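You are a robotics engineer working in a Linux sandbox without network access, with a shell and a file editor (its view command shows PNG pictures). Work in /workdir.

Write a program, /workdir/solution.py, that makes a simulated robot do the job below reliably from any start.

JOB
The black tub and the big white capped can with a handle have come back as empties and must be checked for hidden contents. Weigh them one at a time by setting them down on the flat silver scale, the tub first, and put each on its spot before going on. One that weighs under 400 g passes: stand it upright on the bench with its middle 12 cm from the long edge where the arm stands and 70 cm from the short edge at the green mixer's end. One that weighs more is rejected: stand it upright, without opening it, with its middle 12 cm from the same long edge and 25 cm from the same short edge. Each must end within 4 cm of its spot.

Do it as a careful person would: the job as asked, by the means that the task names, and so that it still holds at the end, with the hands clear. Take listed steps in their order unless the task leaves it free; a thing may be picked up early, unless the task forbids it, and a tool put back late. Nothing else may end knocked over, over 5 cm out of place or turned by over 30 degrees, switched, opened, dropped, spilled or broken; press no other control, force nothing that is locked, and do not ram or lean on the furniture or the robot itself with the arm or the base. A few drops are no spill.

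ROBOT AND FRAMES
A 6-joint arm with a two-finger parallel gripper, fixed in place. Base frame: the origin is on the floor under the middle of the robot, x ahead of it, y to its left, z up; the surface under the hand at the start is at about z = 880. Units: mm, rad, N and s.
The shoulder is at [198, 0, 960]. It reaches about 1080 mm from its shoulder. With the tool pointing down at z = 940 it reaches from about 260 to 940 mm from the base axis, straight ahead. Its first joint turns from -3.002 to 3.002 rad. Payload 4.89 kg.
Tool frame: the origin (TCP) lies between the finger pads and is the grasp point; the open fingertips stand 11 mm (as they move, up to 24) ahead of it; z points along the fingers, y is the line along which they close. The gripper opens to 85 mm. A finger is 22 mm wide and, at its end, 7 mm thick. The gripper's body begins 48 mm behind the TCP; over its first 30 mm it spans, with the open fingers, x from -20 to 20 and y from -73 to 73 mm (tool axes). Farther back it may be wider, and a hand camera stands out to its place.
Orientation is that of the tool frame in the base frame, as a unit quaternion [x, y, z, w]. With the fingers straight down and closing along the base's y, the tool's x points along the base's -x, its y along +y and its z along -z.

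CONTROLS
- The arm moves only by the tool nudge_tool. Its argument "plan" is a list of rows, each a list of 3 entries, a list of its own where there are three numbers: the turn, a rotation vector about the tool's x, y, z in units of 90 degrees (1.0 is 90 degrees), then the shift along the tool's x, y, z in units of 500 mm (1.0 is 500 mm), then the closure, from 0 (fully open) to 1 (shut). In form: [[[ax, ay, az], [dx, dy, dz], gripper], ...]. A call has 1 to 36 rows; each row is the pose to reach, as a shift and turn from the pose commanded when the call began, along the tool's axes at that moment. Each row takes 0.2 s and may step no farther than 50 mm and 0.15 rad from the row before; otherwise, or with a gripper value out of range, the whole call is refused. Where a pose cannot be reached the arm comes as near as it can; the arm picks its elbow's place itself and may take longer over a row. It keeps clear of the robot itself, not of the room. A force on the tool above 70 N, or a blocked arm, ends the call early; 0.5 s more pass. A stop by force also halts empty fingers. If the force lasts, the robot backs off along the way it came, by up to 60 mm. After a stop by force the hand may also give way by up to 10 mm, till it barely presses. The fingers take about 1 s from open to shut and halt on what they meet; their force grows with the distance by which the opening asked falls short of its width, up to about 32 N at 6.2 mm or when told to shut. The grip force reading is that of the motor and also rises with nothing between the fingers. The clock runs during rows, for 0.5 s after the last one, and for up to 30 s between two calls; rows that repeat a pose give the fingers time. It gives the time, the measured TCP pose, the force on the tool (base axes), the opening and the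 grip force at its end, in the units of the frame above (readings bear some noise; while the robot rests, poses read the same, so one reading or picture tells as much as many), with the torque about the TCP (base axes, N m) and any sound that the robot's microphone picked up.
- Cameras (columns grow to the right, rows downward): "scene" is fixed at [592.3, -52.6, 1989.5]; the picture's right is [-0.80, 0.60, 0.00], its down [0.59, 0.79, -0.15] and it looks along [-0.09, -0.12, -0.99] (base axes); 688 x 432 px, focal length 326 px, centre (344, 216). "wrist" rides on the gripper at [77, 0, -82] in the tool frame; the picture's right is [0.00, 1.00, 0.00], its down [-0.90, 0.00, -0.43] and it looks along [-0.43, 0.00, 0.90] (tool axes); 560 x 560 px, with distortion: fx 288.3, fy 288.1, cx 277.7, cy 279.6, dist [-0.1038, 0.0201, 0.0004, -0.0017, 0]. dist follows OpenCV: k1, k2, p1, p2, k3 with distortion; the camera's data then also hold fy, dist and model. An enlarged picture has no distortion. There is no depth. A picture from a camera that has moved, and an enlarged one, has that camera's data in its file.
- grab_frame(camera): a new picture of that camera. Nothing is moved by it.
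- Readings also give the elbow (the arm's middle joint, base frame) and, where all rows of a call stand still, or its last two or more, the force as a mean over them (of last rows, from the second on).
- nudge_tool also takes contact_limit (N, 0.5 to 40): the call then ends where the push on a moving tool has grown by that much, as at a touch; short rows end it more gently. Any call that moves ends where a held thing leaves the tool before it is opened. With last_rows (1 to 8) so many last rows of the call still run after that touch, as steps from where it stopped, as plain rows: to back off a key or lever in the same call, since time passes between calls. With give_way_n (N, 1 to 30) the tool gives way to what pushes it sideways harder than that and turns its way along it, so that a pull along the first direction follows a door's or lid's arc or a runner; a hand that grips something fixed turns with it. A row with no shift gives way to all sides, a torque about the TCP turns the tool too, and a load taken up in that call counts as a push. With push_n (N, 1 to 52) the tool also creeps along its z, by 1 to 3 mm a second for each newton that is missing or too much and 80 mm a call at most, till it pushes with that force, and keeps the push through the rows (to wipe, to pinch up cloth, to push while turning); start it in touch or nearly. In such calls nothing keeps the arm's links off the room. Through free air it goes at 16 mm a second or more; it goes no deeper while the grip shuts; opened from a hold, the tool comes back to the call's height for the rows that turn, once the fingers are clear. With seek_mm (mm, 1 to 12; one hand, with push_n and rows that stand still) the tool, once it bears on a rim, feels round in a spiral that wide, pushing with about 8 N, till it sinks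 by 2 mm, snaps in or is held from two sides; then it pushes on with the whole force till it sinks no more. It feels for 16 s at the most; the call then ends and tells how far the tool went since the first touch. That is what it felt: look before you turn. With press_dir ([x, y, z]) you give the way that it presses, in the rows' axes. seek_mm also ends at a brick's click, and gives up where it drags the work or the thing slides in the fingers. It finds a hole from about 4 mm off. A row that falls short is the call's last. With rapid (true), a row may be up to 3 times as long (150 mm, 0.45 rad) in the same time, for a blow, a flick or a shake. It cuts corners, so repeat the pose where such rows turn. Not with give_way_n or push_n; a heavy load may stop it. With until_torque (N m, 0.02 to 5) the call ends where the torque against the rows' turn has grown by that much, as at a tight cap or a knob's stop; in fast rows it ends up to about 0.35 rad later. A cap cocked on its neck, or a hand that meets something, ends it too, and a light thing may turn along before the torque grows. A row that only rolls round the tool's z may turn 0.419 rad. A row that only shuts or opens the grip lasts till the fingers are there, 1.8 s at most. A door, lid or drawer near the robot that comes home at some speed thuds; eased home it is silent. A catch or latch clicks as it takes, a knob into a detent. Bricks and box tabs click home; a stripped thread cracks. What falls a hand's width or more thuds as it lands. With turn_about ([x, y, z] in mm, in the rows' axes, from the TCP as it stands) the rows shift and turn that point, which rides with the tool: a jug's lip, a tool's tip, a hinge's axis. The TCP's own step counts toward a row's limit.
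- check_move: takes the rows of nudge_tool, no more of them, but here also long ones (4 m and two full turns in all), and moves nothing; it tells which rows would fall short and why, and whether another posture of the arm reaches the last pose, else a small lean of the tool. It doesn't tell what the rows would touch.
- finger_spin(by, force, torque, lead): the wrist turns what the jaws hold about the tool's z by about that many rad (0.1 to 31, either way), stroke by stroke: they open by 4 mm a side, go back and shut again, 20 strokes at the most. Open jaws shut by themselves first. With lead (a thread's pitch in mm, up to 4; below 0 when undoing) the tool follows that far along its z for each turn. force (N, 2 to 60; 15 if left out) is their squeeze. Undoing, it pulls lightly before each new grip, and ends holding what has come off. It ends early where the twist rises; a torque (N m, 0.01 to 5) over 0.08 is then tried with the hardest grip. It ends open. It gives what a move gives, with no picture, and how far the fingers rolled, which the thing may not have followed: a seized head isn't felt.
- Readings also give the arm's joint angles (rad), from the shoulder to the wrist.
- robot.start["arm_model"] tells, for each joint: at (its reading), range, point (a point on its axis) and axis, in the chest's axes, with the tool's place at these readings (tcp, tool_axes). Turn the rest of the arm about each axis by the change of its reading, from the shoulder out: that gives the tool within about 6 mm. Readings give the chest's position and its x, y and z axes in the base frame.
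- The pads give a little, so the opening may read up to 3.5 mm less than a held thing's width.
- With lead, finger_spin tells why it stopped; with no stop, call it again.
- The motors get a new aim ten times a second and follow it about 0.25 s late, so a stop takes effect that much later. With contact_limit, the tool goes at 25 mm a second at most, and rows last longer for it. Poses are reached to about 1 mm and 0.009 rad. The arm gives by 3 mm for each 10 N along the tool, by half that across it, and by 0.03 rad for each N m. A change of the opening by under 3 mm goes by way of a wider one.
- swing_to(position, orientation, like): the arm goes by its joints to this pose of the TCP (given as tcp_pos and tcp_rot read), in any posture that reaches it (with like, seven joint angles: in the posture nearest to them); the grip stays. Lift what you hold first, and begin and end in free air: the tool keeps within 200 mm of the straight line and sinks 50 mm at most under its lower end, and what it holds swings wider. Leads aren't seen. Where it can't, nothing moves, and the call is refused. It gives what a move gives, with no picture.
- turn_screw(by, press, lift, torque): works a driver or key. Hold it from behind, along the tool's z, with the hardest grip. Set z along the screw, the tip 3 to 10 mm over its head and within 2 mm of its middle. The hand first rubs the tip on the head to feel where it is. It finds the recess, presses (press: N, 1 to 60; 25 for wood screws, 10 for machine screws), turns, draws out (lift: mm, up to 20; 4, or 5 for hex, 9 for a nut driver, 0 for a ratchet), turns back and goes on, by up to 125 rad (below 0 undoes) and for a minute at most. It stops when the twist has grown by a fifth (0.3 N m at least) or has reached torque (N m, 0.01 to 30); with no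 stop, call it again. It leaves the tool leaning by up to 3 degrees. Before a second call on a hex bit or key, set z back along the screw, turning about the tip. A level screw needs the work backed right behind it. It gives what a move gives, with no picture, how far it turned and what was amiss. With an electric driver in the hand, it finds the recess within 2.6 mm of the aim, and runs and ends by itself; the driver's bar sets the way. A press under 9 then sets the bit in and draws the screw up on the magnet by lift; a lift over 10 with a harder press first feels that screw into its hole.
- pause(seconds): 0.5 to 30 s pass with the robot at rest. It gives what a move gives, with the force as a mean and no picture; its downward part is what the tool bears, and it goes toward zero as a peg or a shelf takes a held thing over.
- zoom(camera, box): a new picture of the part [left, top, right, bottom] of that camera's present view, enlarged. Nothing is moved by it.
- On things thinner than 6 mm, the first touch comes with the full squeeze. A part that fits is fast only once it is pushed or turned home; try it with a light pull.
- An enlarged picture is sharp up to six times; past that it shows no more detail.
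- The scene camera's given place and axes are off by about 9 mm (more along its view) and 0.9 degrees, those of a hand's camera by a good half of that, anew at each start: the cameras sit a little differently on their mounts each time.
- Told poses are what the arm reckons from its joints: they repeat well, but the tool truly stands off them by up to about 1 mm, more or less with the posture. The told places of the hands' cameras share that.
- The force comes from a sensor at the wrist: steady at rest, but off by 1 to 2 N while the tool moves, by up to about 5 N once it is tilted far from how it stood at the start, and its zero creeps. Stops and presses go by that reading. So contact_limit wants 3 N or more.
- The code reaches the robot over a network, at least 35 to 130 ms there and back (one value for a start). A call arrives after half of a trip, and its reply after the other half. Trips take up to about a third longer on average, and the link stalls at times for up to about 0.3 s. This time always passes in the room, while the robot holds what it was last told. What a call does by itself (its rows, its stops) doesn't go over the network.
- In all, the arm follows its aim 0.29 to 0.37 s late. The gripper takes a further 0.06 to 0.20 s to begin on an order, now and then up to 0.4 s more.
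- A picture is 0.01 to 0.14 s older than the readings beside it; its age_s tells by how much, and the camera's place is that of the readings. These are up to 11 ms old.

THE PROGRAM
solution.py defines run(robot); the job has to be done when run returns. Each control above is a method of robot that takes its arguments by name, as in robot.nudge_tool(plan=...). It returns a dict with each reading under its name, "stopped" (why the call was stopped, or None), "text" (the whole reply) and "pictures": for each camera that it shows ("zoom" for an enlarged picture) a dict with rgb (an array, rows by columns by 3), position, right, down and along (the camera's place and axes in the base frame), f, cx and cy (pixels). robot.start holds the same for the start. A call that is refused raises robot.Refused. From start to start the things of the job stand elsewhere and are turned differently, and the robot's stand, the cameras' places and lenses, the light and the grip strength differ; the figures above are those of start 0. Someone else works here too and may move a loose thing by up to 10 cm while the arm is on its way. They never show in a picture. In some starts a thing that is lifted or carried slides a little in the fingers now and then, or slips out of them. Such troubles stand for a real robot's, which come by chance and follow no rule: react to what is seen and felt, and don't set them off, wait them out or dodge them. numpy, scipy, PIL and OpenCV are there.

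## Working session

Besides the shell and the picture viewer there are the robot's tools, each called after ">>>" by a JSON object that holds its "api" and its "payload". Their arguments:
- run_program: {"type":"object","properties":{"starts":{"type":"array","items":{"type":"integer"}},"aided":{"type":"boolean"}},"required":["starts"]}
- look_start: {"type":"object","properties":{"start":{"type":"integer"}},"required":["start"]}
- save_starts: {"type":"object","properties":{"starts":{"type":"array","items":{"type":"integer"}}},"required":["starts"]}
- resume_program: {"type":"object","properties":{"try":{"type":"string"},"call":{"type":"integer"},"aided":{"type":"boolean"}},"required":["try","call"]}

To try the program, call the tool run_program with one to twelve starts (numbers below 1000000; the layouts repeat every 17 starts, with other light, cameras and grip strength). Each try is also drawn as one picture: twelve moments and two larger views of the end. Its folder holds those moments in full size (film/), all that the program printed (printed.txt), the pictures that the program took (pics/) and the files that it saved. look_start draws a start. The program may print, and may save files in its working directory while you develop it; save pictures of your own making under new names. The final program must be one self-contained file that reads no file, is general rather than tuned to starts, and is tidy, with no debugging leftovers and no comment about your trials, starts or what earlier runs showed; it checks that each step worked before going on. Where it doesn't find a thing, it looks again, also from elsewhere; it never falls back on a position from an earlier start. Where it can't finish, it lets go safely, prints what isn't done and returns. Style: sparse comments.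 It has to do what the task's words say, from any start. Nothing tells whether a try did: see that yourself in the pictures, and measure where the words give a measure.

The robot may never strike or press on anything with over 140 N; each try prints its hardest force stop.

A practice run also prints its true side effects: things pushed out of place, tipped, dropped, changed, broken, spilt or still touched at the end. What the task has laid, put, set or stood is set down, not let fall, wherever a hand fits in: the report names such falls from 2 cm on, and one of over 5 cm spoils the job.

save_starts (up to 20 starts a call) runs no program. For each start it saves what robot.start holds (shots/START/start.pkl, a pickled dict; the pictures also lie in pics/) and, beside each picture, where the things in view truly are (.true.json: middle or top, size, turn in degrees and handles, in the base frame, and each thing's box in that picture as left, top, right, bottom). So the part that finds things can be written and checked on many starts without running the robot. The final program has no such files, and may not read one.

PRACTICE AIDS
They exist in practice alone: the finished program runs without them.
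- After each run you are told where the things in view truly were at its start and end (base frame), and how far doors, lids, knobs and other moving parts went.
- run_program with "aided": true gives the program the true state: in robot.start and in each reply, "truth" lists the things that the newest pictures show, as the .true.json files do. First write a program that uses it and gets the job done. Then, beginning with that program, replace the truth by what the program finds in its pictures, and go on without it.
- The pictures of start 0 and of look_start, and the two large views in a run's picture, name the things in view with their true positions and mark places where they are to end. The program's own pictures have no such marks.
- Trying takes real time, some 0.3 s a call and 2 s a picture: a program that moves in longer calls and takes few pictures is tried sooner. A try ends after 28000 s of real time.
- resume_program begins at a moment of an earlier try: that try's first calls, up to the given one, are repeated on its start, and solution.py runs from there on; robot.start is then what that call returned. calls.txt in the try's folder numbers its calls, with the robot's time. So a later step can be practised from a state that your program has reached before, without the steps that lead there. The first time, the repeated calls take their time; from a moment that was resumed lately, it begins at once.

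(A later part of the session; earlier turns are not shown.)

View /workdir/pics/sc0.png

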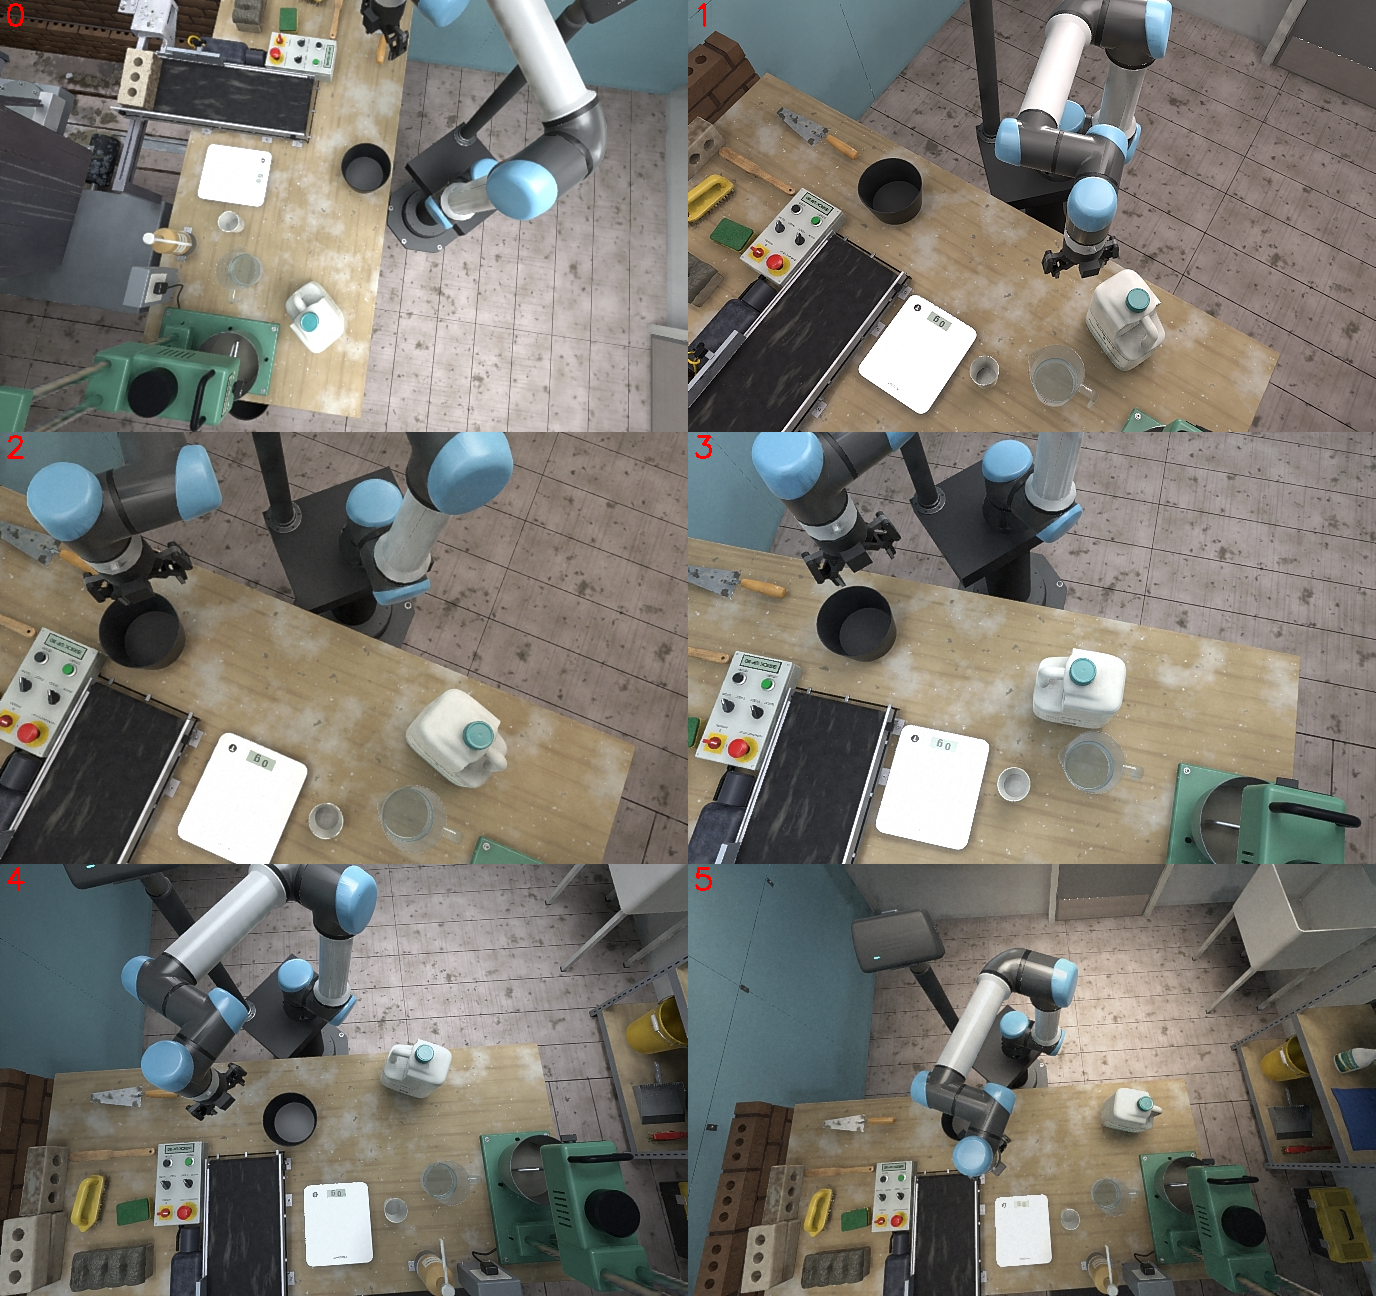

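View /workdir/pics/sc1.png

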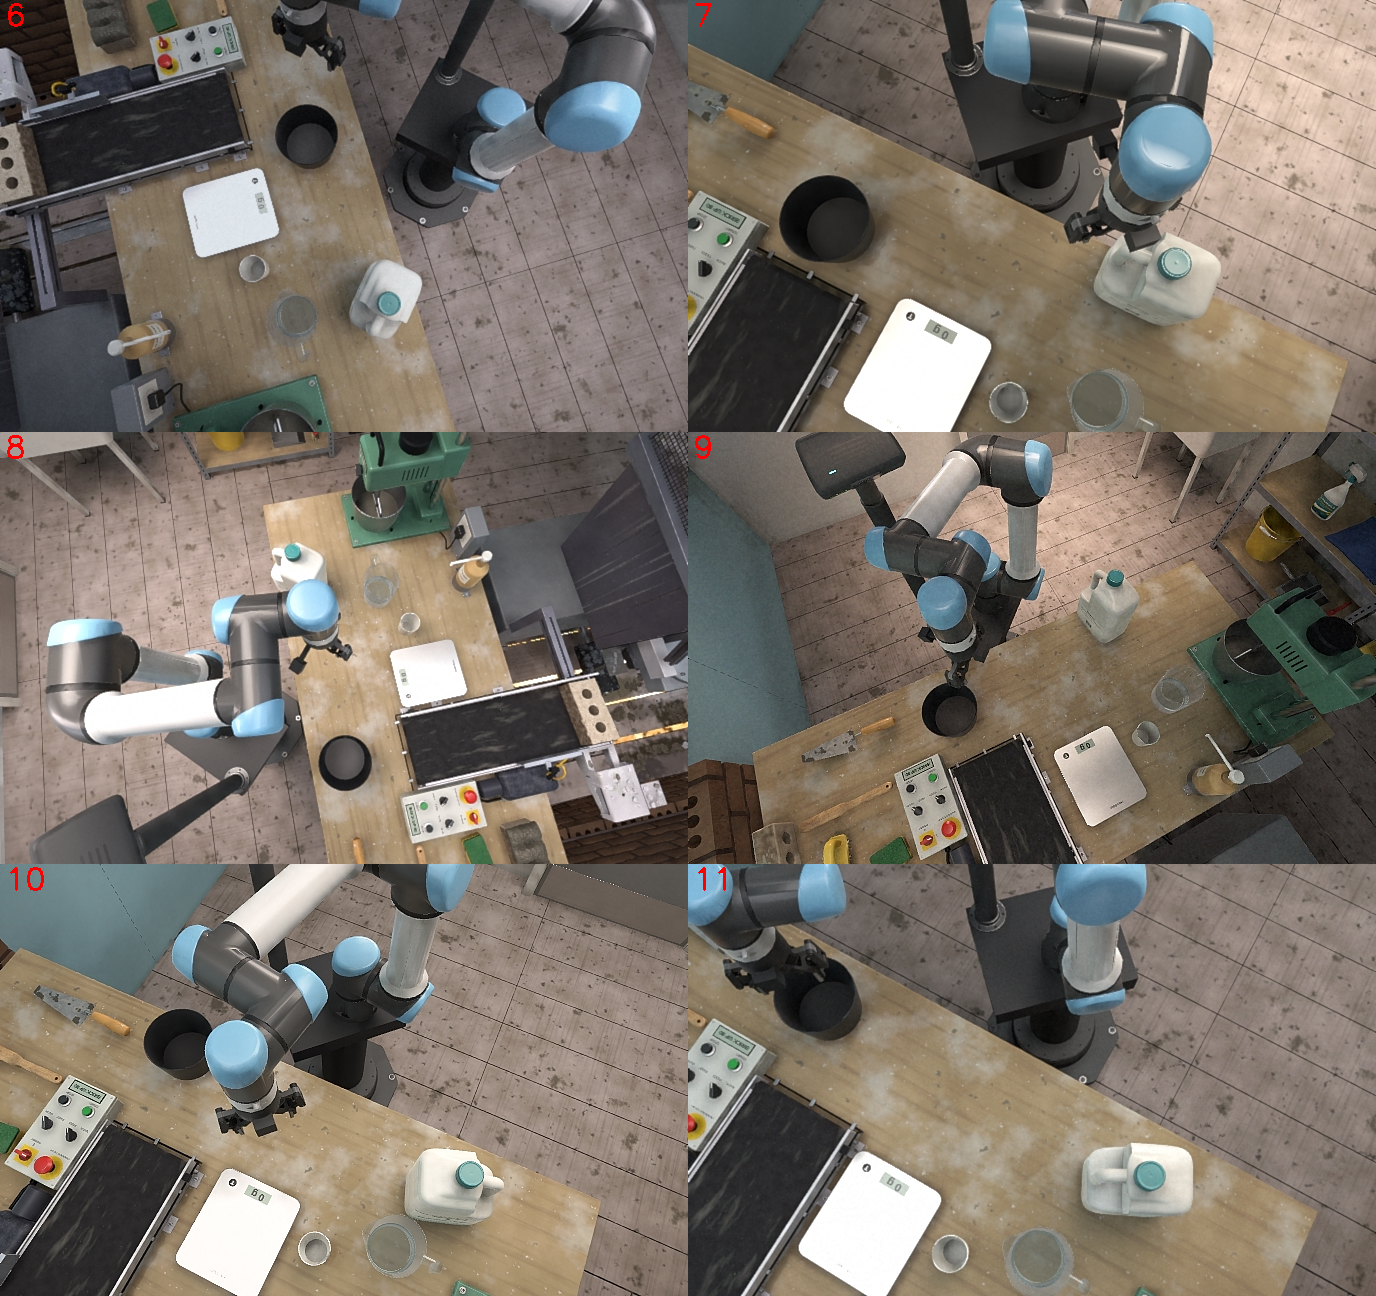

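View /workdir/pics/sc2.png

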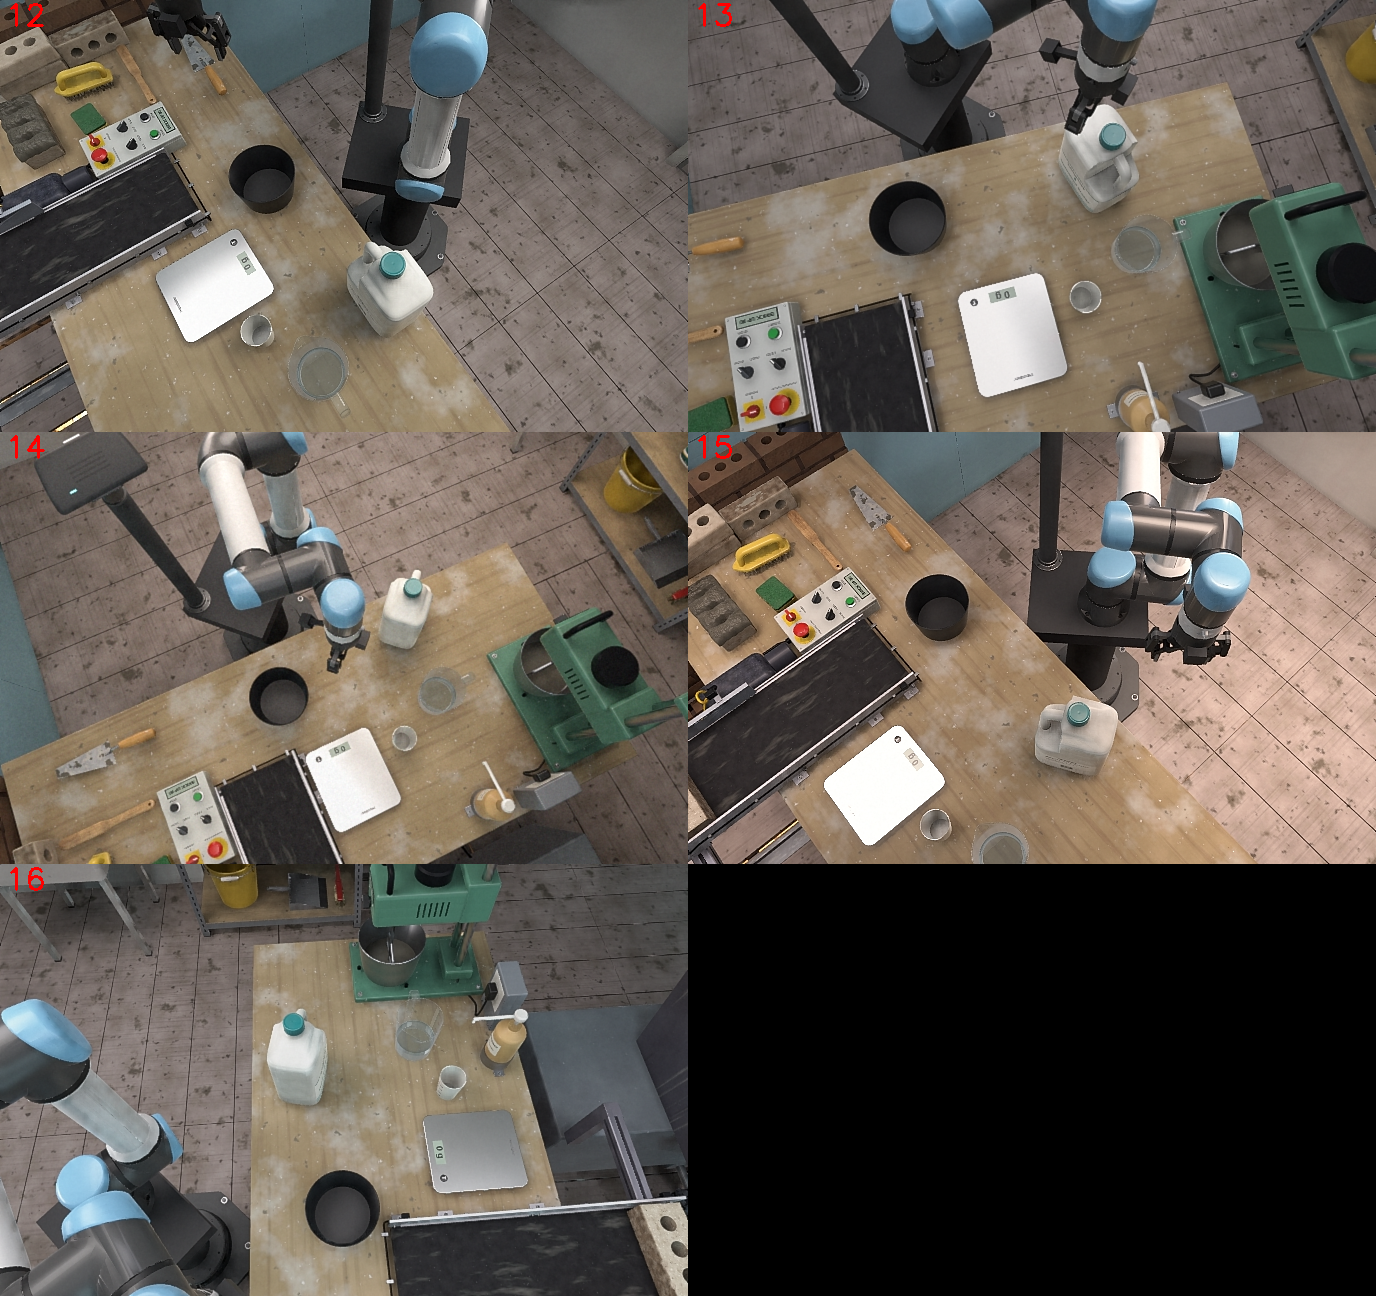

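>>> {"api": "look_start", "payload": {"start": 1}}

```text
t: 0.0
tcp_pos: [549.8, -109.9, 1206.1]
tcp_rot: [0.0, 1.0, 0.0, 0.0]
ft_force: [0.0, 0.0, 0.0]
wrist_torque: [0.0, 0.0, 0.0]
finger_gap: 85.1
finger_force: 0.0
joint angles: [-0.492, -0.007, 0.0, 1.417, 1.41, 1.571, -0.492]
elbow: [59.9, 8.1, 1385.1]
chest position: [0.1, -0.0, 960.0]
chest axes: [[1.0, 0.0002, 0.0], [-0.0002, 1.0, 0.0], [0.0, 0.0, 1.0]]
pictures: runs/002_start1/pics/000_scene.png, runs/002_start1/pics/000_wrist.png
```

>>> {"api": "look_start", "payload": {"start": 13}}

```text
t: 0.0
tcp_pos: [529.6, -99.1, 1222.2]
tcp_rot: [0.001, 1.0, -0.001, 0.0]
ft_force: [0.0, 0.0, 0.0]
wrist_torque: [0.0, 0.0, 0.0]
finger_gap: 85.1
finger_force: 0.1
joint angles: [-0.49, -0.054, 0.0, 1.419, 1.365, 1.573, -0.489]
elbow: [42.9, 17.0, 1384.2]
chest position: [0.0, 0.1, 960.1]
chest axes: [[1.0, 0.0002, 0.0], [-0.0002, 1.0, 0.0], [0.0, 0.0, 1.0]]
pictures: runs/003_start13/pics/000_scene.png, runs/003_start13/pics/000_wrist.png
```

View /workdir/pics/wr0.png

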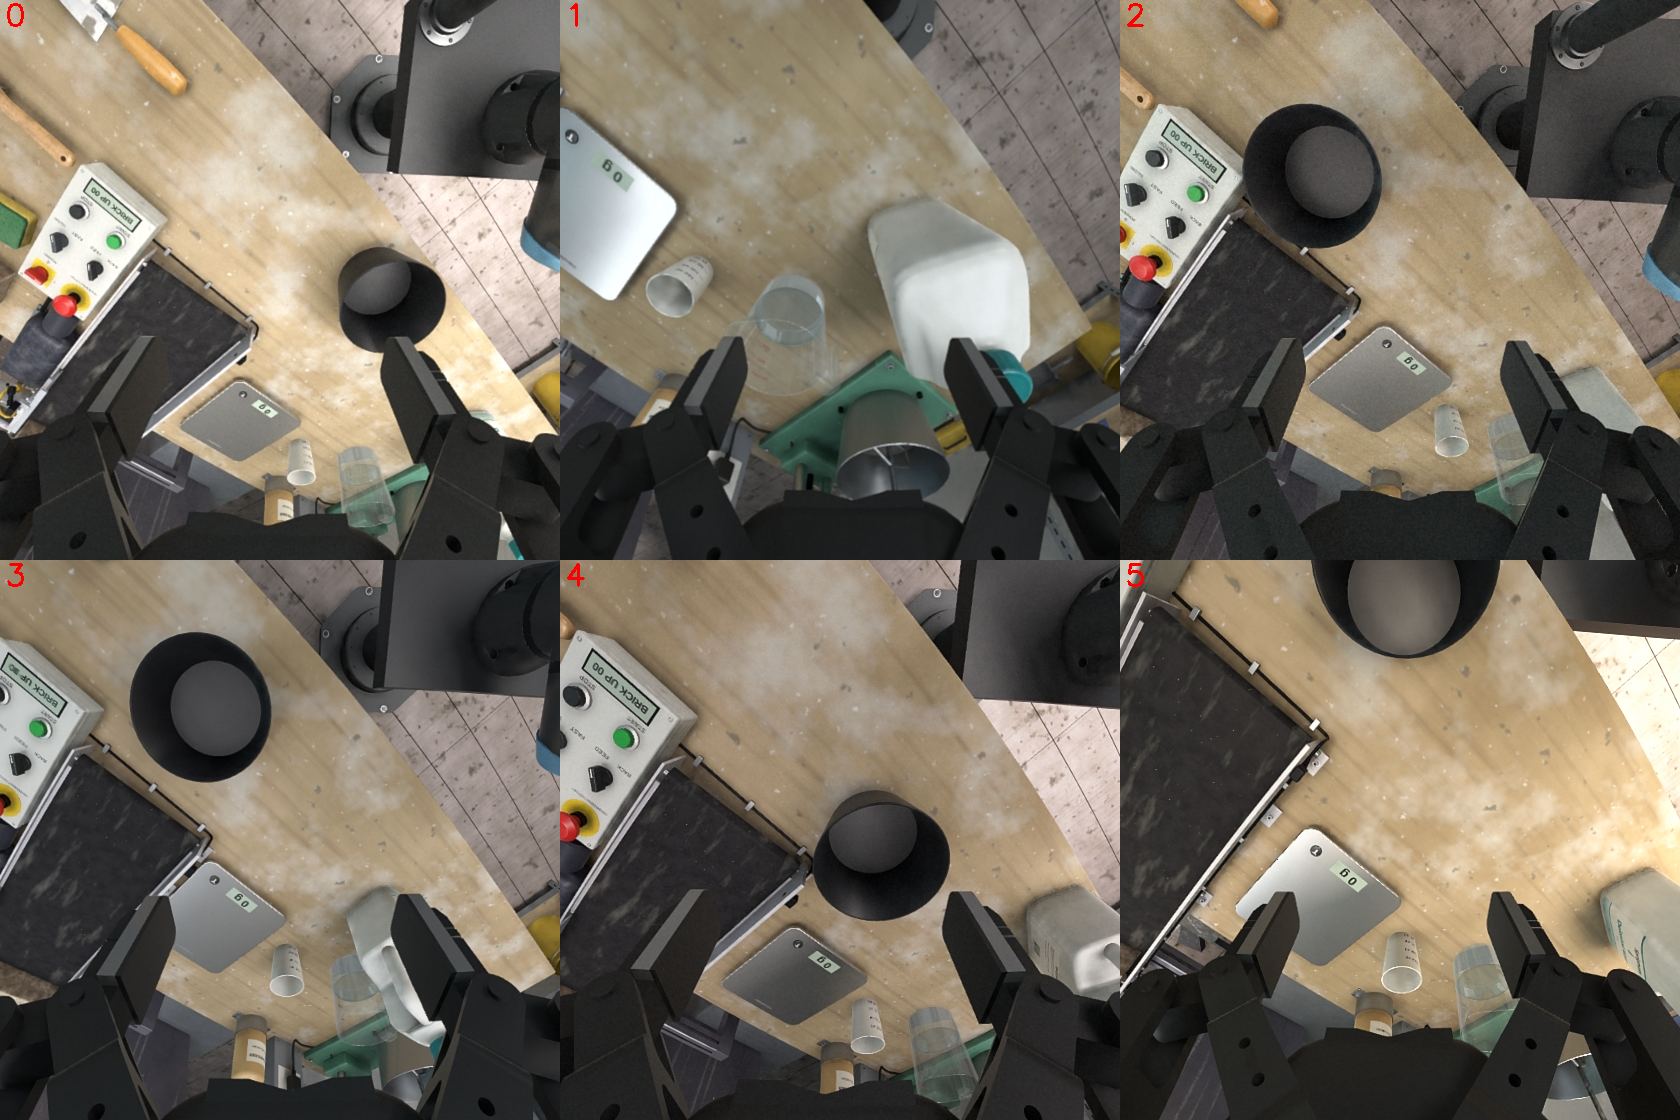

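View /workdir/runs/002_start1/pics/000_scene.png

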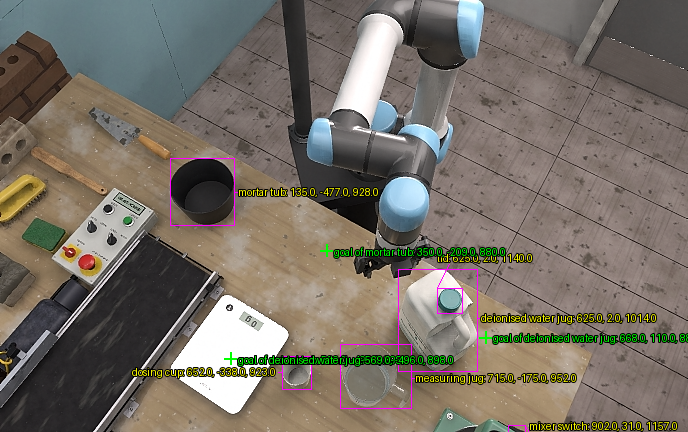

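View /workdir/runs/003_start13/pics/000_scene.png

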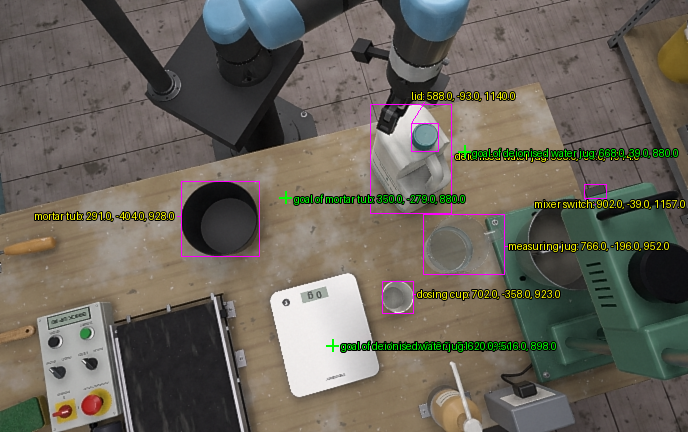

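```bash
mkdir -p /workdir/dev && cd /workdir && cat > dev/base.py <<'EOF'
import numpy as np, cv2, pickle
from scipy.spatial.transform import Rotation as Rot
UP=np.array([0,0,1.])
def unit(v): v=np.asarray(v,float); return v/np.linalg.norm(v)
def hand(look, lean=0.0):
    """Fingers down, camera looking toward azimuth `look`."""
    R=Rot.from_euler('z',look).as_matrix()@np.diag([-1.,1,-1])
    return R@Rot.from_rotvec([0,lean,0]).as_matrix()
class Arm:
    def __init__(s,robot):
        s.robot=robot; s.r=robot.start; s.closure=0.0
    @property
    def pos(s): return np.array(s.r['tcp_pos'],float)
    @property
    def rot(s): return Rot.from_quat(s.r['tcp_rot']).as_matrix()
    def go(s,pos=None,rot=None,closure=None,step=40.,hold=0,**kw):
        p0,R0=s.pos,s.rot
        pos=p0 if pos is None else np.array(pos,float)
        rot=R0 if rot is None else rot
        if closure is not None: s.closure=closure
        d=R0.T@(pos-p0); w=Rot.from_matrix(R0.T@rot).as_rotvec()
        n=int(np.ceil(max(np.linalg.norm(d)/step,np.linalg.norm(w)/0.12,1)))
        if n>36-hold:
            s.go(p0+(pos-p0)/2,R0@Rot.from_rotvec(w/2).as_matrix(),step=step,**kw)
            return s.go(pos,rot,step=step,hold=hold,**kw)
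        f=list(np.arange(1,n+1)/n)+[1.]*hold
        plan=[[(w*k/(np.pi/2)).tolist(),(d*k/500).tolist(),s.closure] for k in f]
        s.r=s.robot.nudge_tool(plan=plan,**kw)
        print('go',pos.round(),'->',s.r['tcp_pos'],'F',s.r['ft_force'],'T',s.r['wrist_torque'],'gap',s.r['finger_gap'],s.r['finger_force'],s.r['stopped'],list(s.r.get('pictures',{})))
        return s.r
EOF
cat > dev/e1.py <<'EOF'
def run(robot):
    a=Arm(robot)
    T={t['name']:t for t in robot.start['truth']}
    print(T.keys())
    jug=np.array(T['deionised water jug']['centre']); yaw=np.radians(T['deionised water jug']['yaw'])
    tub=np.array(T['mortar tub']['centre']); pan=np.array(T['kitchen scale pan']['top'])
    c=np.array(T['bench front strip']['top'])
    u=unit([1,1,0]); v=unit([1,-1,0])
    R=hand(-np.pi/4)
    log=[]
    def snap(tag):
        r=robot.grab_frame(camera='wrist'); log.append((tag,r)); return r
    r=a.go([a.pos[0],a.pos[1],1400]); print(r['text']); print(r.keys())
    for k,al in enumerate([-100,200,500]):
        p=c+u*al+v*50; p[2]=1400
        a.go(p,hand(-np.pi/4,0.2)); r=snap('survey')
    print(r['text'])
    r=robot.grab_frame(camera='scene'); log.append(('scene',r))
    p=jug-v*0; p[2]=1300
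    a.go(p,R); snap('jug')
    p[2]=1210
    a.go(p,R); snap('jug')
    p=jug-u*260; p[2]=1250
    a.go(p,hand(np.pi/4,-0.5)); snap('jugside')
    p[2]=1120
    a.go(p,hand(np.pi/4,-0.8)); snap('jugside')
    r=robot.zoom(camera='wrist',box=[140,60,420,340]); log.append(('zoom',r)); print(r['text'], {k:(v if k!='rgb' else v.shape) for k,v in r['pictures']['zoom'].items()})
    p[2]=1300
    a.go(p,R)
    p=pan-v*150; p[2]=1100
    a.go(p+[0,0,200],R);a.go(p,R); snap('scale')
    pickle.dump(log,open('e1.pkl','wb'))
EOF
cat dev/base.py dev/e1.py > solution.py
```

```text
(no output)
```

>>> {"api": "run_program", "payload": {"starts": [13], "aided": true}}

```text
start 13: the program ran to its end; ended at 25 s after 21 calls; force stops 0; side effects: none; picture: runs/004_start13/film.png
truly, at the start (base frame, mm): mortar tub middle [291.0, -404.0, 928.0], turned -153.0 degrees; kitchen scale pan top [620.0, -516.0, 898.0], turned -135.0 degrees; bench front strip top [265.0, -378.0, 880.0], turned -135.0 degrees; deionised water jug middle [588.0, -93.0, 1014.0], turned -29.0 degrees; lid middle [588.0, -93.0, 1140.0], turned -29.0 degrees; measuring jug middle [766.0, -196.0, 952.0], turned 45.0 degrees; mixer switch middle [902.0, -39.0, 1157.0], turned to -60.0 degrees (shut -60.0, open 60.0); dosing cup middle [702.0, -358.0, 923.0], turned -135.0 degrees
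truly, at the end (base frame, mm): mortar tub middle [291.0, -404.0, 928.0], turned -153.0 degrees; kitchen scale pan top [620.0, -516.0, 898.0], turned -135.0 degrees; bench front strip top [265.0, -378.0, 880.0], turned -135.0 degrees; deionised water jug middle [588.0, -93.0, 1014.0], turned -29.0 degrees; kitchen scale tare button middle [500.0, -488.0, 899.0], slid to -0.0 (shut 0.0, open 2.0); kitchen scale middle [607.0, -503.0, 889.0], turned -135.0 degrees; dosing cup middle [702.0, -358.0, 923.0], turned -135.0 degrees; lid middle [588.0, -93.0, 1140.0], turned -29.0 degrees; measuring jug middle [766.0, -196.0, 952.0], turned 45.0 degrees; plasticiser pump middle [897.0, -487.0, 1085.0], slid to -0.0 (shut 0.0, open 13.0)
truly, parts that move: mixer switch turns from -60 (shut) to 60 (open) degrees: -60 at the start, -60 to -60 on the way, -60 at the end; mixer head slides from 0 (shut) to 170 (open) mm: 0 at the start, 0 to 0 on the way, 0 at the end; mixer paddle turns from 0 (shut) to 360 (open) degrees: -0 at the start, -0 to -0 on the way, -0 at the end; kitchen scale tare button slides from 0 (shut) to 2 (open) mm: -0 at the start, -0 to -0 on the way, -0 at the end; plasticiser pump slides from 0 (shut) to 13 (open) mm: -0 at the start, -0 to -0 on the way, -0 at the end
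dict_keys(['mortar tub', 'kitchen scale pan', 'bench front strip', 'deionised water jug', 'lid', 'measuring jug', 'mixer switch', 'dosing cup'])
go [ 530.  -99. 1400.] -> [529.6, -99.9, 1399.6] F [0.0, -0.1, -0.5] T [0.03, 0.02, 0.0] gap 85.1 0.1 None []
t: 1.7
tcp_pos: [529.6, -99.9, 1399.6]
tcp_rot: [0.001, 1.0, -0.002, 0.001]
ft_force: [0.0, -0.1, -0.5]
wrist_torque: [0.03, 0.02, 0.0]
finger_gap: 85.1
finger_force: 0.1
joint angles: [-0.492, 0.164, 0.0, 0.674, 0.841, 1.573, -0.489]
elbow: [124.0, -26.1, 1379.0]
joints allow a turn about the tool's z of: [3.491, -2.443]
chest position: [0.1, 0.1, 960.1]
chest axes: [[1.0, 0.0, -0.0001], [0.0, 1.0, 0.0], [0.0001, 0.0, 1.0]]
dict_keys(['stopped', 'text', 't', 'tcp_pos', 'tcp_rot', 'ft_force', 'wrist_torque', 'finger_gap', 'finger_force', 'joint angles', 'elbow', "joints allow a turn about the tool's z of", 'chest position', 'chest axes', 'truth', 'pictures'])
go [ 230. -484. 1400.] -> [236.1, -474.4, 1399.4] F [0.2, 0.5, 0.4] T [-0.07, 0.03, 0.01] gap 85.1 0.0 None []
go [ 442. -272. 1400.] -> [441.1, -271.2, 1401.5] F [-0.1, 0.6, 0.0] T [-0.07, -0.01, 0.0] gap 85.1 0.1 None []
go [ 654.  -60. 1400.] -> [520.7, -192.0, 1398.7] F [0.4, 0.2, -0.2] T [-0.05, 0.04, 0.02] gap 85.1 0.1 None []
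taken
go [ 588.  -93. 1300.] -> [587.2, -93.0, 1300.1] F [0.0, 0.1, 0.3] T [-0.01, -0.02, 0.0] gap 85.1 0.0 None []
go [ 588.  -93. 1210.] -> [588.6, -93.5, 1209.7] F [-0.1, -0.3, 0.5] T [0.03, -0.02, 0.0] gap 85.1 0.1 None []
go [ 404. -277. 1250.] -> [404.5, -276.6, 1250.3] F [-1.9, 0.2, -0.1] T [0.0, -0.21, -0.12] gap 85.1 0.1 None []
go [ 404. -277. 1120.] -> [403.1, -277.2, 1119.3] F [-3.2, 0.1, 0.7] T [-0.05, -0.25, -0.26] gap 85.1 0.2 None []
1.83 times; it has an f, cx and cy of its own {'position': array([ 324.1, -355.9, 1121.7]), 'right': array([-0.7075,  0.7067, -0.0029]), 'down': array([0.2256, 0.2296, 0.9468]), 'along': array([ 0.6698,  0.6693, -0.3218]), 'f': 528.8, 'cx': 273.5, 'cy': 443.2, 'age_s': 0.115, 'rgb': (560, 560, 3)}
go [ 404. -277. 1300.] -> [405.2, -277.4, 1299.9] F [-0.1, 0.3, -0.1] T [-0.03, 0.0, 0.0] gap 85.1 0.0 None []
go [ 514. -410. 1300.] -> [514.5, -409.1, 1300.0] F [-0.2, -0.5, -0.2] T [0.05, -0.03, 0.01] gap 85.1 0.2 None []
go [ 514. -410. 1100.] -> [514.3, -410.4, 1100.6] F [-0.3, 0.1, 0.0] T [-0.02, -0.04, 0.01] gap 85.1 0.1 None []
```

```bash
cd /workdir; ls -R runs/004_start13; cat runs/004_start13/calls.txt | cut -c1-200; python3 -c "
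import cv2,glob,numpy as np
fs=sorted(glob.glob('runs/004_start13/pics/*wrist.png')+glob.glob('runs/004_start13/pics/*zoom.png'))
print(fs)
ims=[cv2.imread(f) for f in fs][-9:]
while len(ims)<9: ims.append(ims[0]*0)
cv2.imwrite('pics/m.png',np.vstack([np.hstack(ims[i:i+3]) for i in (0,3,6)]))
"
```

```text
runs/004_start13:
calls.txt
e1.pkl
film
film.png
pics
printed.txt
solution.py

runs/004_start13/film:
00_0s.png
01_0s.png
02_5s.png
03_5s.png
04_9s.png
05_9s.png
06_16s.png
07_16s.png
08_22s.png
09_22s.png
10_25s.png
11_25s.png

runs/004_start13/pics:
000_scene.json
000_scene.png
000_wrist.json
000_wrist.png
003_wrist.json
003_wrist.png
006_wrist.json
006_wrist.png
008_wrist.json
008_wrist.png
009_scene.json
009_scene.png
011_wrist.json
011_wrist.png
013_wrist.json
013_wrist.png
016_wrist.json
016_wrist.png
018_wrist.json
018_wrist.png
019_zoom.json
019_zoom.png
024_wrist.json
024_wrist.png
1 1.7 s nudge_tool
2 4.9 s nudge_tool
3 5.0 s grab_frame
4 7.5 s nudge_tool
5 7.5 s grab_frame
6 9.2 s nudge_tool
7 9.3 s grab_frame
8 9.4 s grab_frame
9 11.0 s nudge_tool
10 11.1 s grab_frame
11 12.4 s nudge_tool
12 12.6 s grab_frame
13 16.0 s nudge_tool
14 16.1 s grab_frame
15 17.7 s nudge_tool
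16 17.8 s grab_frame
17 17.8 s zoom
18 21.5 s nudge_tool
19 23.4 s nudge_tool
20 25.3 s nudge_tool
21 25.3 s grab_frame
['runs/004_start13/pics/000_wrist.png', 'runs/004_start13/pics/003_wrist.png', 'runs/004_start13/pics/006_wrist.png', 'runs/004_start13/pics/008_wrist.png', 'runs/004_start13/pics/011_wrist.png', 'runs/004_start13/pics/013_wrist.png', 'runs/004_start13/pics/016_wrist.png', 'runs/004_start13/pics/018_wrist.png', 'runs/004_start13/pics/019_zoom.png', 'runs/004_start13/pics/024_wrist.png']
```

View /workdir/pics/m.png

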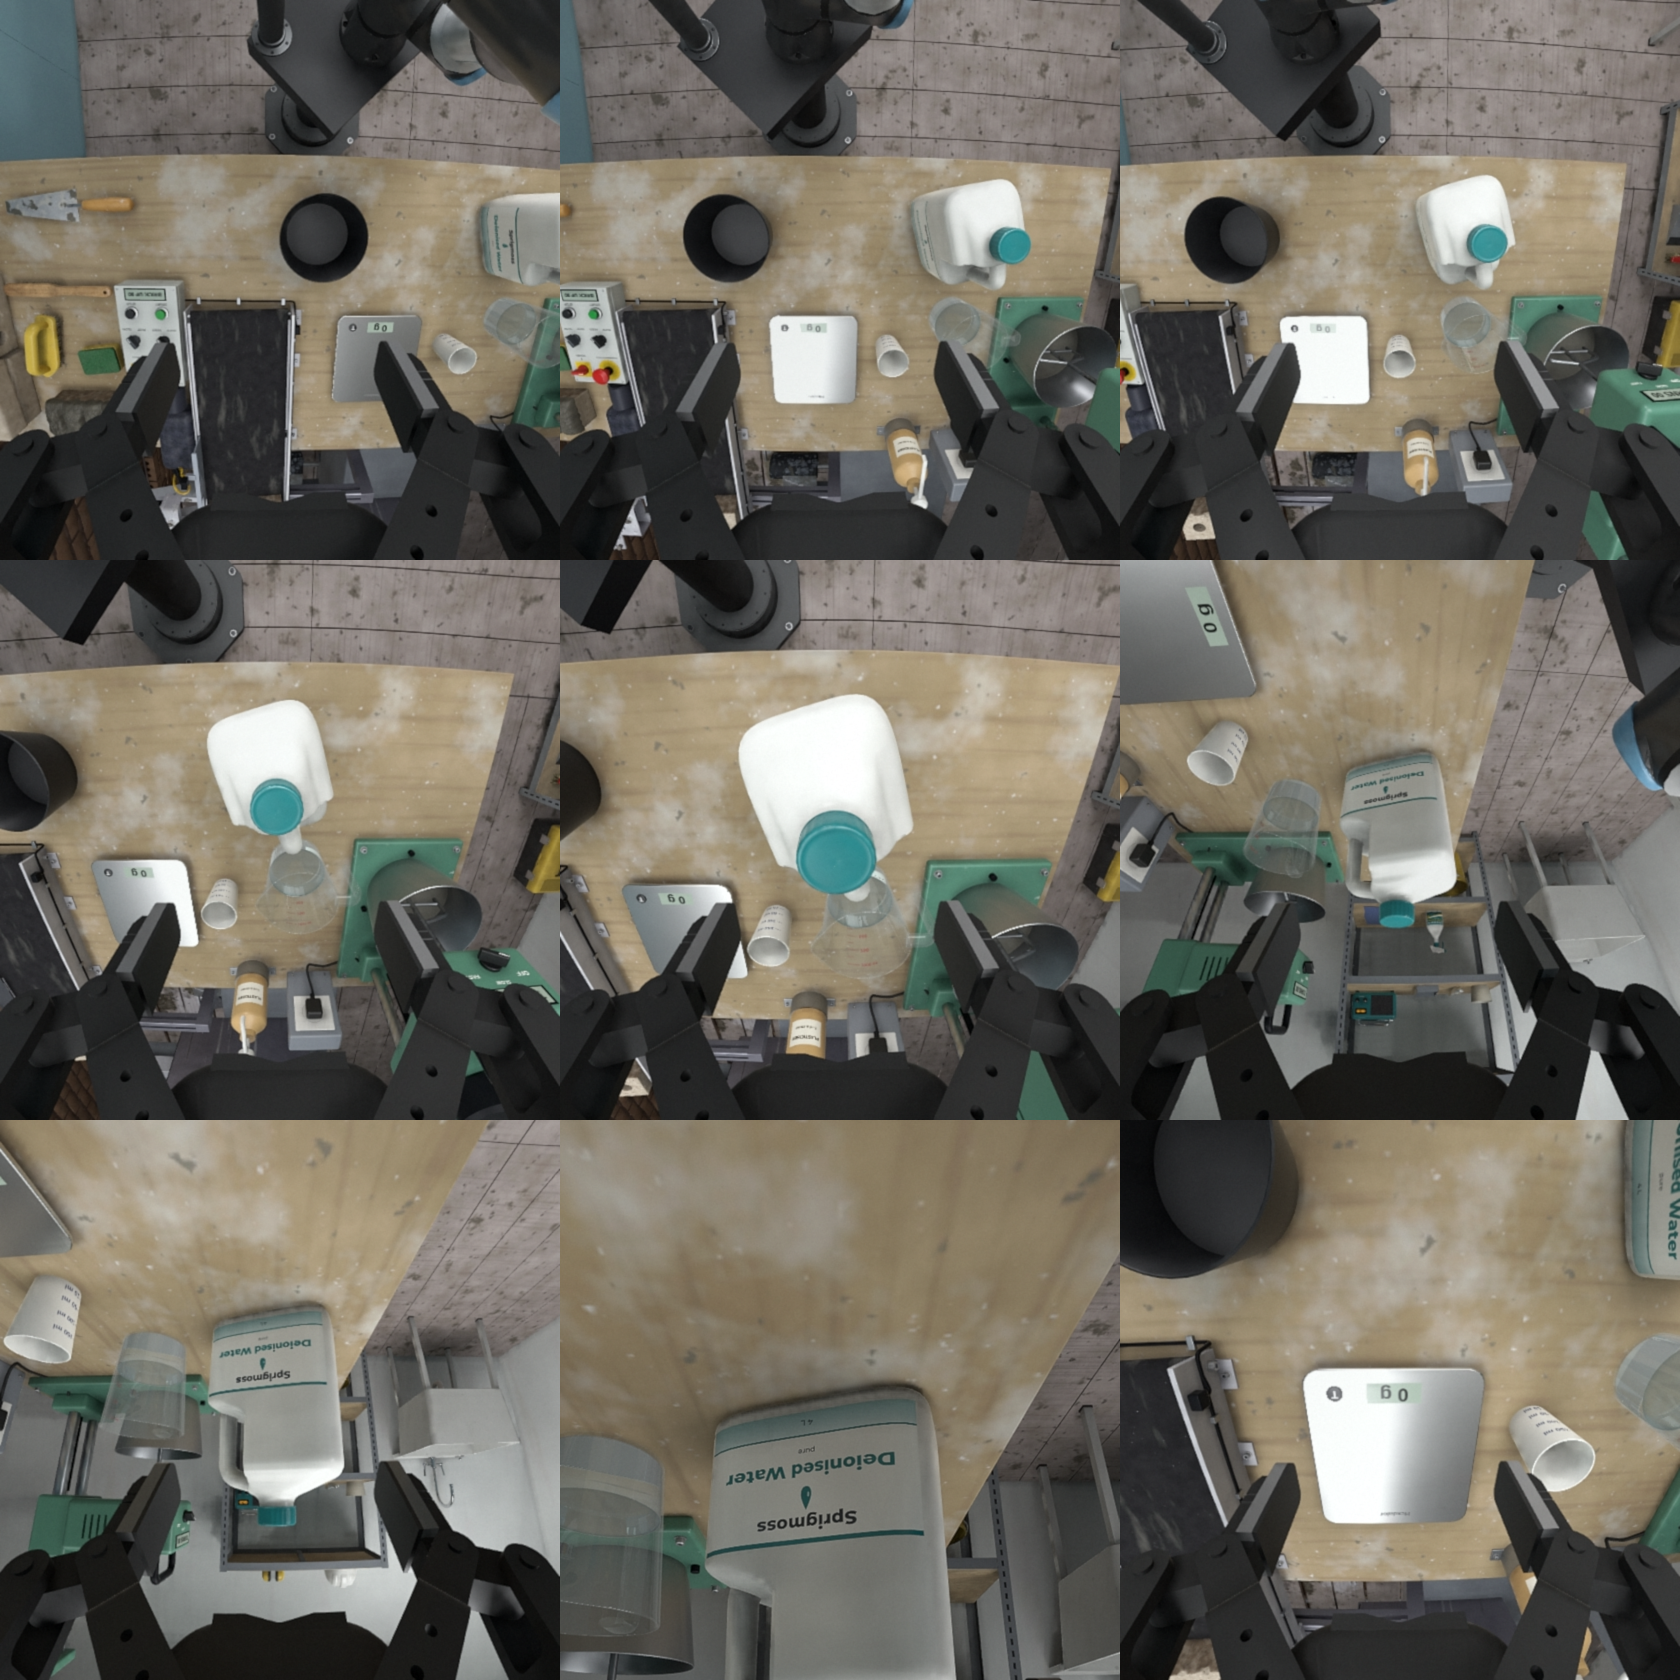

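```bash
cd /workdir && cat > dev/e2.py <<'EOF'
def run(robot):
    a=Arm(robot)
    T={t['name']:t for t in robot.start['truth']}
    jug=np.array(T['deionised water jug']['centre']); yaw=np.radians(T['deionised water jug']['yaw'])
    tub=np.array(T['mortar tub']['centre']); pan=np.array(T['kitchen scale pan']['top'])
    c=np.array(T['bench front strip']['top'])
    u=unit([1,1,0]); v=unit([1,-1,0])
    R=hand(-np.pi/4)
    log=[]
    def snap(tag):
        r=robot.grab_frame(camera='wrist'); log.append((tag,r)); return r
    def at(p,z): return np.array([p[0],p[1],z])
    def weigh():
        r=robot.pause(seconds=1.0); print('W',r['ft_force'],r['wrist_torque'],r['finger_gap'],r['finger_force'])
    def read():
        a.go(at(pan-v*190,a.pos[2]),R)
        a.go(at(pan-v*190,1050),R); snap('scale')
        r=robot.zoom(camera='wrist',box=[190,240,370,420]); log.append(('zoom',r))
    a.go(at(a.pos,1300))
    g=-u*77
    a.go(at(tub+g,1300),R)
    a.go(at(tub+g,1100),R,0.4); snap('tub'); weigh()
    a.go(at(tub+g,958),R,step=20); snap('tub')
    a.go(closure=1); weigh();snap('tub')
    a.go(at(tub+g,1000),R,step=10); weigh(); snap('tub')
    a.go(at(pan+g,1000),R,step=25); weigh(); snap('tub')
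    a.go(at(pan+g,960),R,step=3,contact_limit=4); weigh(); snap('tub')
    z=a.pos[2]
    a.go(closure=0.4); a.go(at(pan+g,1100),R)
    snap('tub')
    read()
    a.go(at(pan-v*190,1100),R)
    a.go(at(pan+g,1100),R)
    a.go(at(pan+g,976),R,step=20)
    a.go(closure=1)
    a.go(at(pan+g,1000),R,step=10); weigh()
    s=c+130*u-10*v
    a.go(at(s+g,1000),R,step=25)
    a.go(at(s+g,940),R,step=3,contact_limit=4); weigh()
    a.go(closure=0.4); a.go(at(s+g,1250),R,0)
    Rj=hand(yaw)
    a.go(at(jug,1250),Rj); snap('jug'); weigh()
    a.go(at(jug,1140),Rj,step=20); snap('jug')
    a.go(closure=1); weigh();snap('jug')
    a.go(at(jug,1180),Rj,step=5); weigh(); snap('jug')
    a.go(at(jug,1300),Rj,step=15); weigh(); snap('jug')
    a.go(at(pan,1300),R,step=20); weigh(); snap('jug')
    a.go(at(pan,1180),R,step=20); weigh(); snap('jug')
    a.go(at(pan,1140),R,step=3,contact_limit=8); weigh(); snap('jug')
    a.go(closure=0); a.go(at(pan,1250),R); snap('jug')
    read()
    pickle.dump(log,open('e2.pkl','wb'))
EOF
cat dev/base.py dev/e2.py > solution.py
```

```text
(no output)
```

>>> {"api": "run_program", "payload": {"starts": [13], "aided": true}}

```text
start 13: the program ran to its end; ended at 99 s after 67 calls; force stops 0; side effects: none; picture: runs/005_start13/film.png
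truly, at the start (base frame, mm): mortar tub middle [291.0, -404.0, 928.0], turned -153.0 degrees; kitchen scale pan top [620.0, -516.0, 898.0], turned -135.0 degrees; bench front strip top [265.0, -378.0, 880.0], turned -135.0 degrees; deionised water jug middle [588.0, -93.0, 1014.0], turned -29.0 degrees; lid middle [588.0, -93.0, 1140.0], turned -29.0 degrees; measuring jug middle [766.0, -196.0, 952.0], turned 45.0 degrees; mixer switch middle [902.0, -39.0, 1157.0], turned to -60.0 degrees (shut -60.0, open 60.0); dosing cup middle [702.0, -358.0, 923.0], turned -135.0 degrees
truly, at the end (base frame, mm): mortar tub middle [201.0, -435.0, 928.0], turned -151.0 degrees; kitchen scale pan top [620.0, -516.0, 898.0], turned -135.0 degrees; bench front strip top [265.0, -378.0, 880.0], turned -135.0 degrees; deionised water jug middle [596.0, -88.0, 1014.0], turned -30.0 degrees; kitchen scale tare button middle [500.0, -488.0, 899.0], slid to -0.0 (shut 0.0, open 2.0); kitchen scale middle [607.0, -503.0, 889.0], turned -135.0 degrees; dosing cup middle [702.0, -358.0, 923.0], turned -135.0 degrees; lid middle [596.0, -88.0, 1140.0], turned -30.0 degrees; measuring jug middle [766.0, -196.0, 952.0], turned 45.0 degrees; plasticiser pump middle [897.0, -487.0, 1085.0], slid to -0.0 (shut 0.0, open 13.0)
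truly, parts that move: mixer switch turns from -60 (shut) to 60 (open) degrees: -60 at the start, -60 to -60 on the way, -60 at the end; kitchen scale tare button slides from 0 (shut) to 2 (open) mm: -0 at the start, -0 to -0 on the way, -0 at the end; belt start button slides from 0 (shut) to 4 (open) mm: -0 at the start, -0 to -0 on the way, -0 at the end; belt direction switch turns from -35 (shut) to 35 (open) degrees: -35 at the start, -35 to -35 on the way, -35 at the end; belt stop button slides from 0 (shut) to 4 (open) mm: -0 at the start, -0 to -0 on the way, -0 at the end; emergency stop slides from 0 (shut) to 7 (open) mm: 0 at the start, 0 to 0 on the way, 0 at the end; belt speed switch turns from -35 (shut) to 35 (open) degrees: -35 at the start, -35 to -35 on the way, -35 at the end; feed power switch turns from 0 (shut) to 90 (open) degrees: 90 at the start, 90 to 90 on the way, 90 at the end
76.] -> [565.5, -570.6, 975.9] F [0.0, 0.0, 0.3] T [-0.01, 0.01, 0.01] gap 0.0 22.8 None []
go [ 566. -570. 1000.] -> [566.5, -570.1, 999.9] F [-0.2, 0.0, -0.3] T [0.0, -0.02, -0.01] gap 0.0 22.9 None []
W [-0.1, -0.2, 0.0] [0.03, -0.02, -0.01] 0.0 22.4
go [ 295. -333. 1000.] -> [295.5, -333.0, 1000.5] F [0.1, 0.1, 0.5] T [0.01, 0.01, 0.0] gap 0.0 22.7 None []
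go [ 295. -333.  940.] -> [295.5, -333.1, 940.4] F [0.2, 0.9, 0.8] T [-0.1, 0.05, -0.01] gap 0.0 22.7 None []
W [0.0, 0.3, 0.0] [-0.02, -0.01, 0.01] 0.0 22.4
go [ 296. -333.  940.] -> [295.0, -333.3, 940.4] F [0.3, 0.4, 0.1] T [-0.03, 0.02, 0.0] gap 50.9 0.0 None []
go [ 295. -333. 1250.] -> [294.8, -332.2, 1249.5] F [0.3, 0.3, 0.0] T [-0.03, 0.04, -0.02] gap 85.1 0.1 None []
go [ 588.  -93. 1250.] -> [588.5, -92.8, 1251.9] F [-0.3, 0.4, 0.1] T [-0.08, -0.05, -0.01] gap 85.1 0.0 None []
W [-0.3, 0.4, -0.1] [-0.05, -0.04, -0.01] 85.1 0.0
go [ 588.  -93. 1140.] -> [586.9, -93.6, 1139.9] F [0.0, 0.2, 0.4] T [-0.02, 0.0, 0.0] gap 85.1 0.0 None []
go [ 587.  -94. 1140.] -> [587.1, -93.6, 1141.3] F [0.4, 1.5, 4.7] T [-0.32, 0.14, -0.01] gap 46.7 27.3 None []
W [0.3, 1.7, 4.7] [-0.34, 0.14, 0.0] 46.7 27.2
go [ 588.  -93. 1180.] -> [588.7, -93.4, 1178.5] F [-0.5, 0.0, 0.2] T [0.01, -0.07, 0.0] gap 0.0 22.4 stopped in row 8: the held thing left the tool; the commanded pose is now the measured one []
W [-0.3, 0.0, 0.0] [0.01, -0.04, -0.01] 0.0 22.6
go [ 588.  -93. 1300.] -> [587.8, -93.0, 1300.2] F [0.0, -0.1, -0.3] T [0.02, -0.01, 0.0] gap 0.0 22.7 None []
W [-0.1, 0.0, -0.2] [0.0, -0.02, 0.01] 0.0 22.5
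go [ 620. -516. 1300.] -> [611.3, -411.4, 1300.9] F [0.4, 0.3, -0.1] T [-0.06, 0.07, -0.01] gap 0.0 22.5 None []
W [0.4, 0.1, 0.0] [-0.02, 0.05, 0.0] 0.0 23.3
go [ 620. -516. 1180.] -> [619.5, -514.9, 1180.4] F [0.1, 0.3, 0.3] T [-0.04, 0.02, 0.0] gap 0.0 22.6 None []
W [-0.3, 0.6, -0.1] [-0.09, -0.04, -0.01] 0.0 23.0
go [ 620. -516. 1140.] -> [620.1, -516.0, 1139.7] F [-0.3, 0.1, -0.2] T [-0.01, -0.05, 0.0] gap 0.0 23.0 None []
W [0.0, -0.1, -0.4] [0.02, 0.01, 0.0] 0.0 22.8
go [ 620. -516. 1140.] -> [620.1, -516.0, 1139.4] F [0.1, 0.0, -0.3] T [0.02, 0.0, 0.01] gap 85.1 0.1 None []
go [ 620. -516. 1250.] -> [619.3, -515.4, 1217.4] F [-0.1, 0.6, -0.4] T [-0.06, -0.02, 0.0] gap 85.1 0.1 None []
go [ 486. -382. 1217.] -> [485.1, -382.3, 1216.9] F [0.0, -0.3, 0.0] T [0.04, 0.0, 0.0] gap 85.1 0.0 None []
go [ 486. -382. 1050.] -> [485.0, -380.5, 1050.0] F [0.1, 0.1, -0.1] T [-0.02, 0.02, 0.0] gap 85.1 0.1 None []
```

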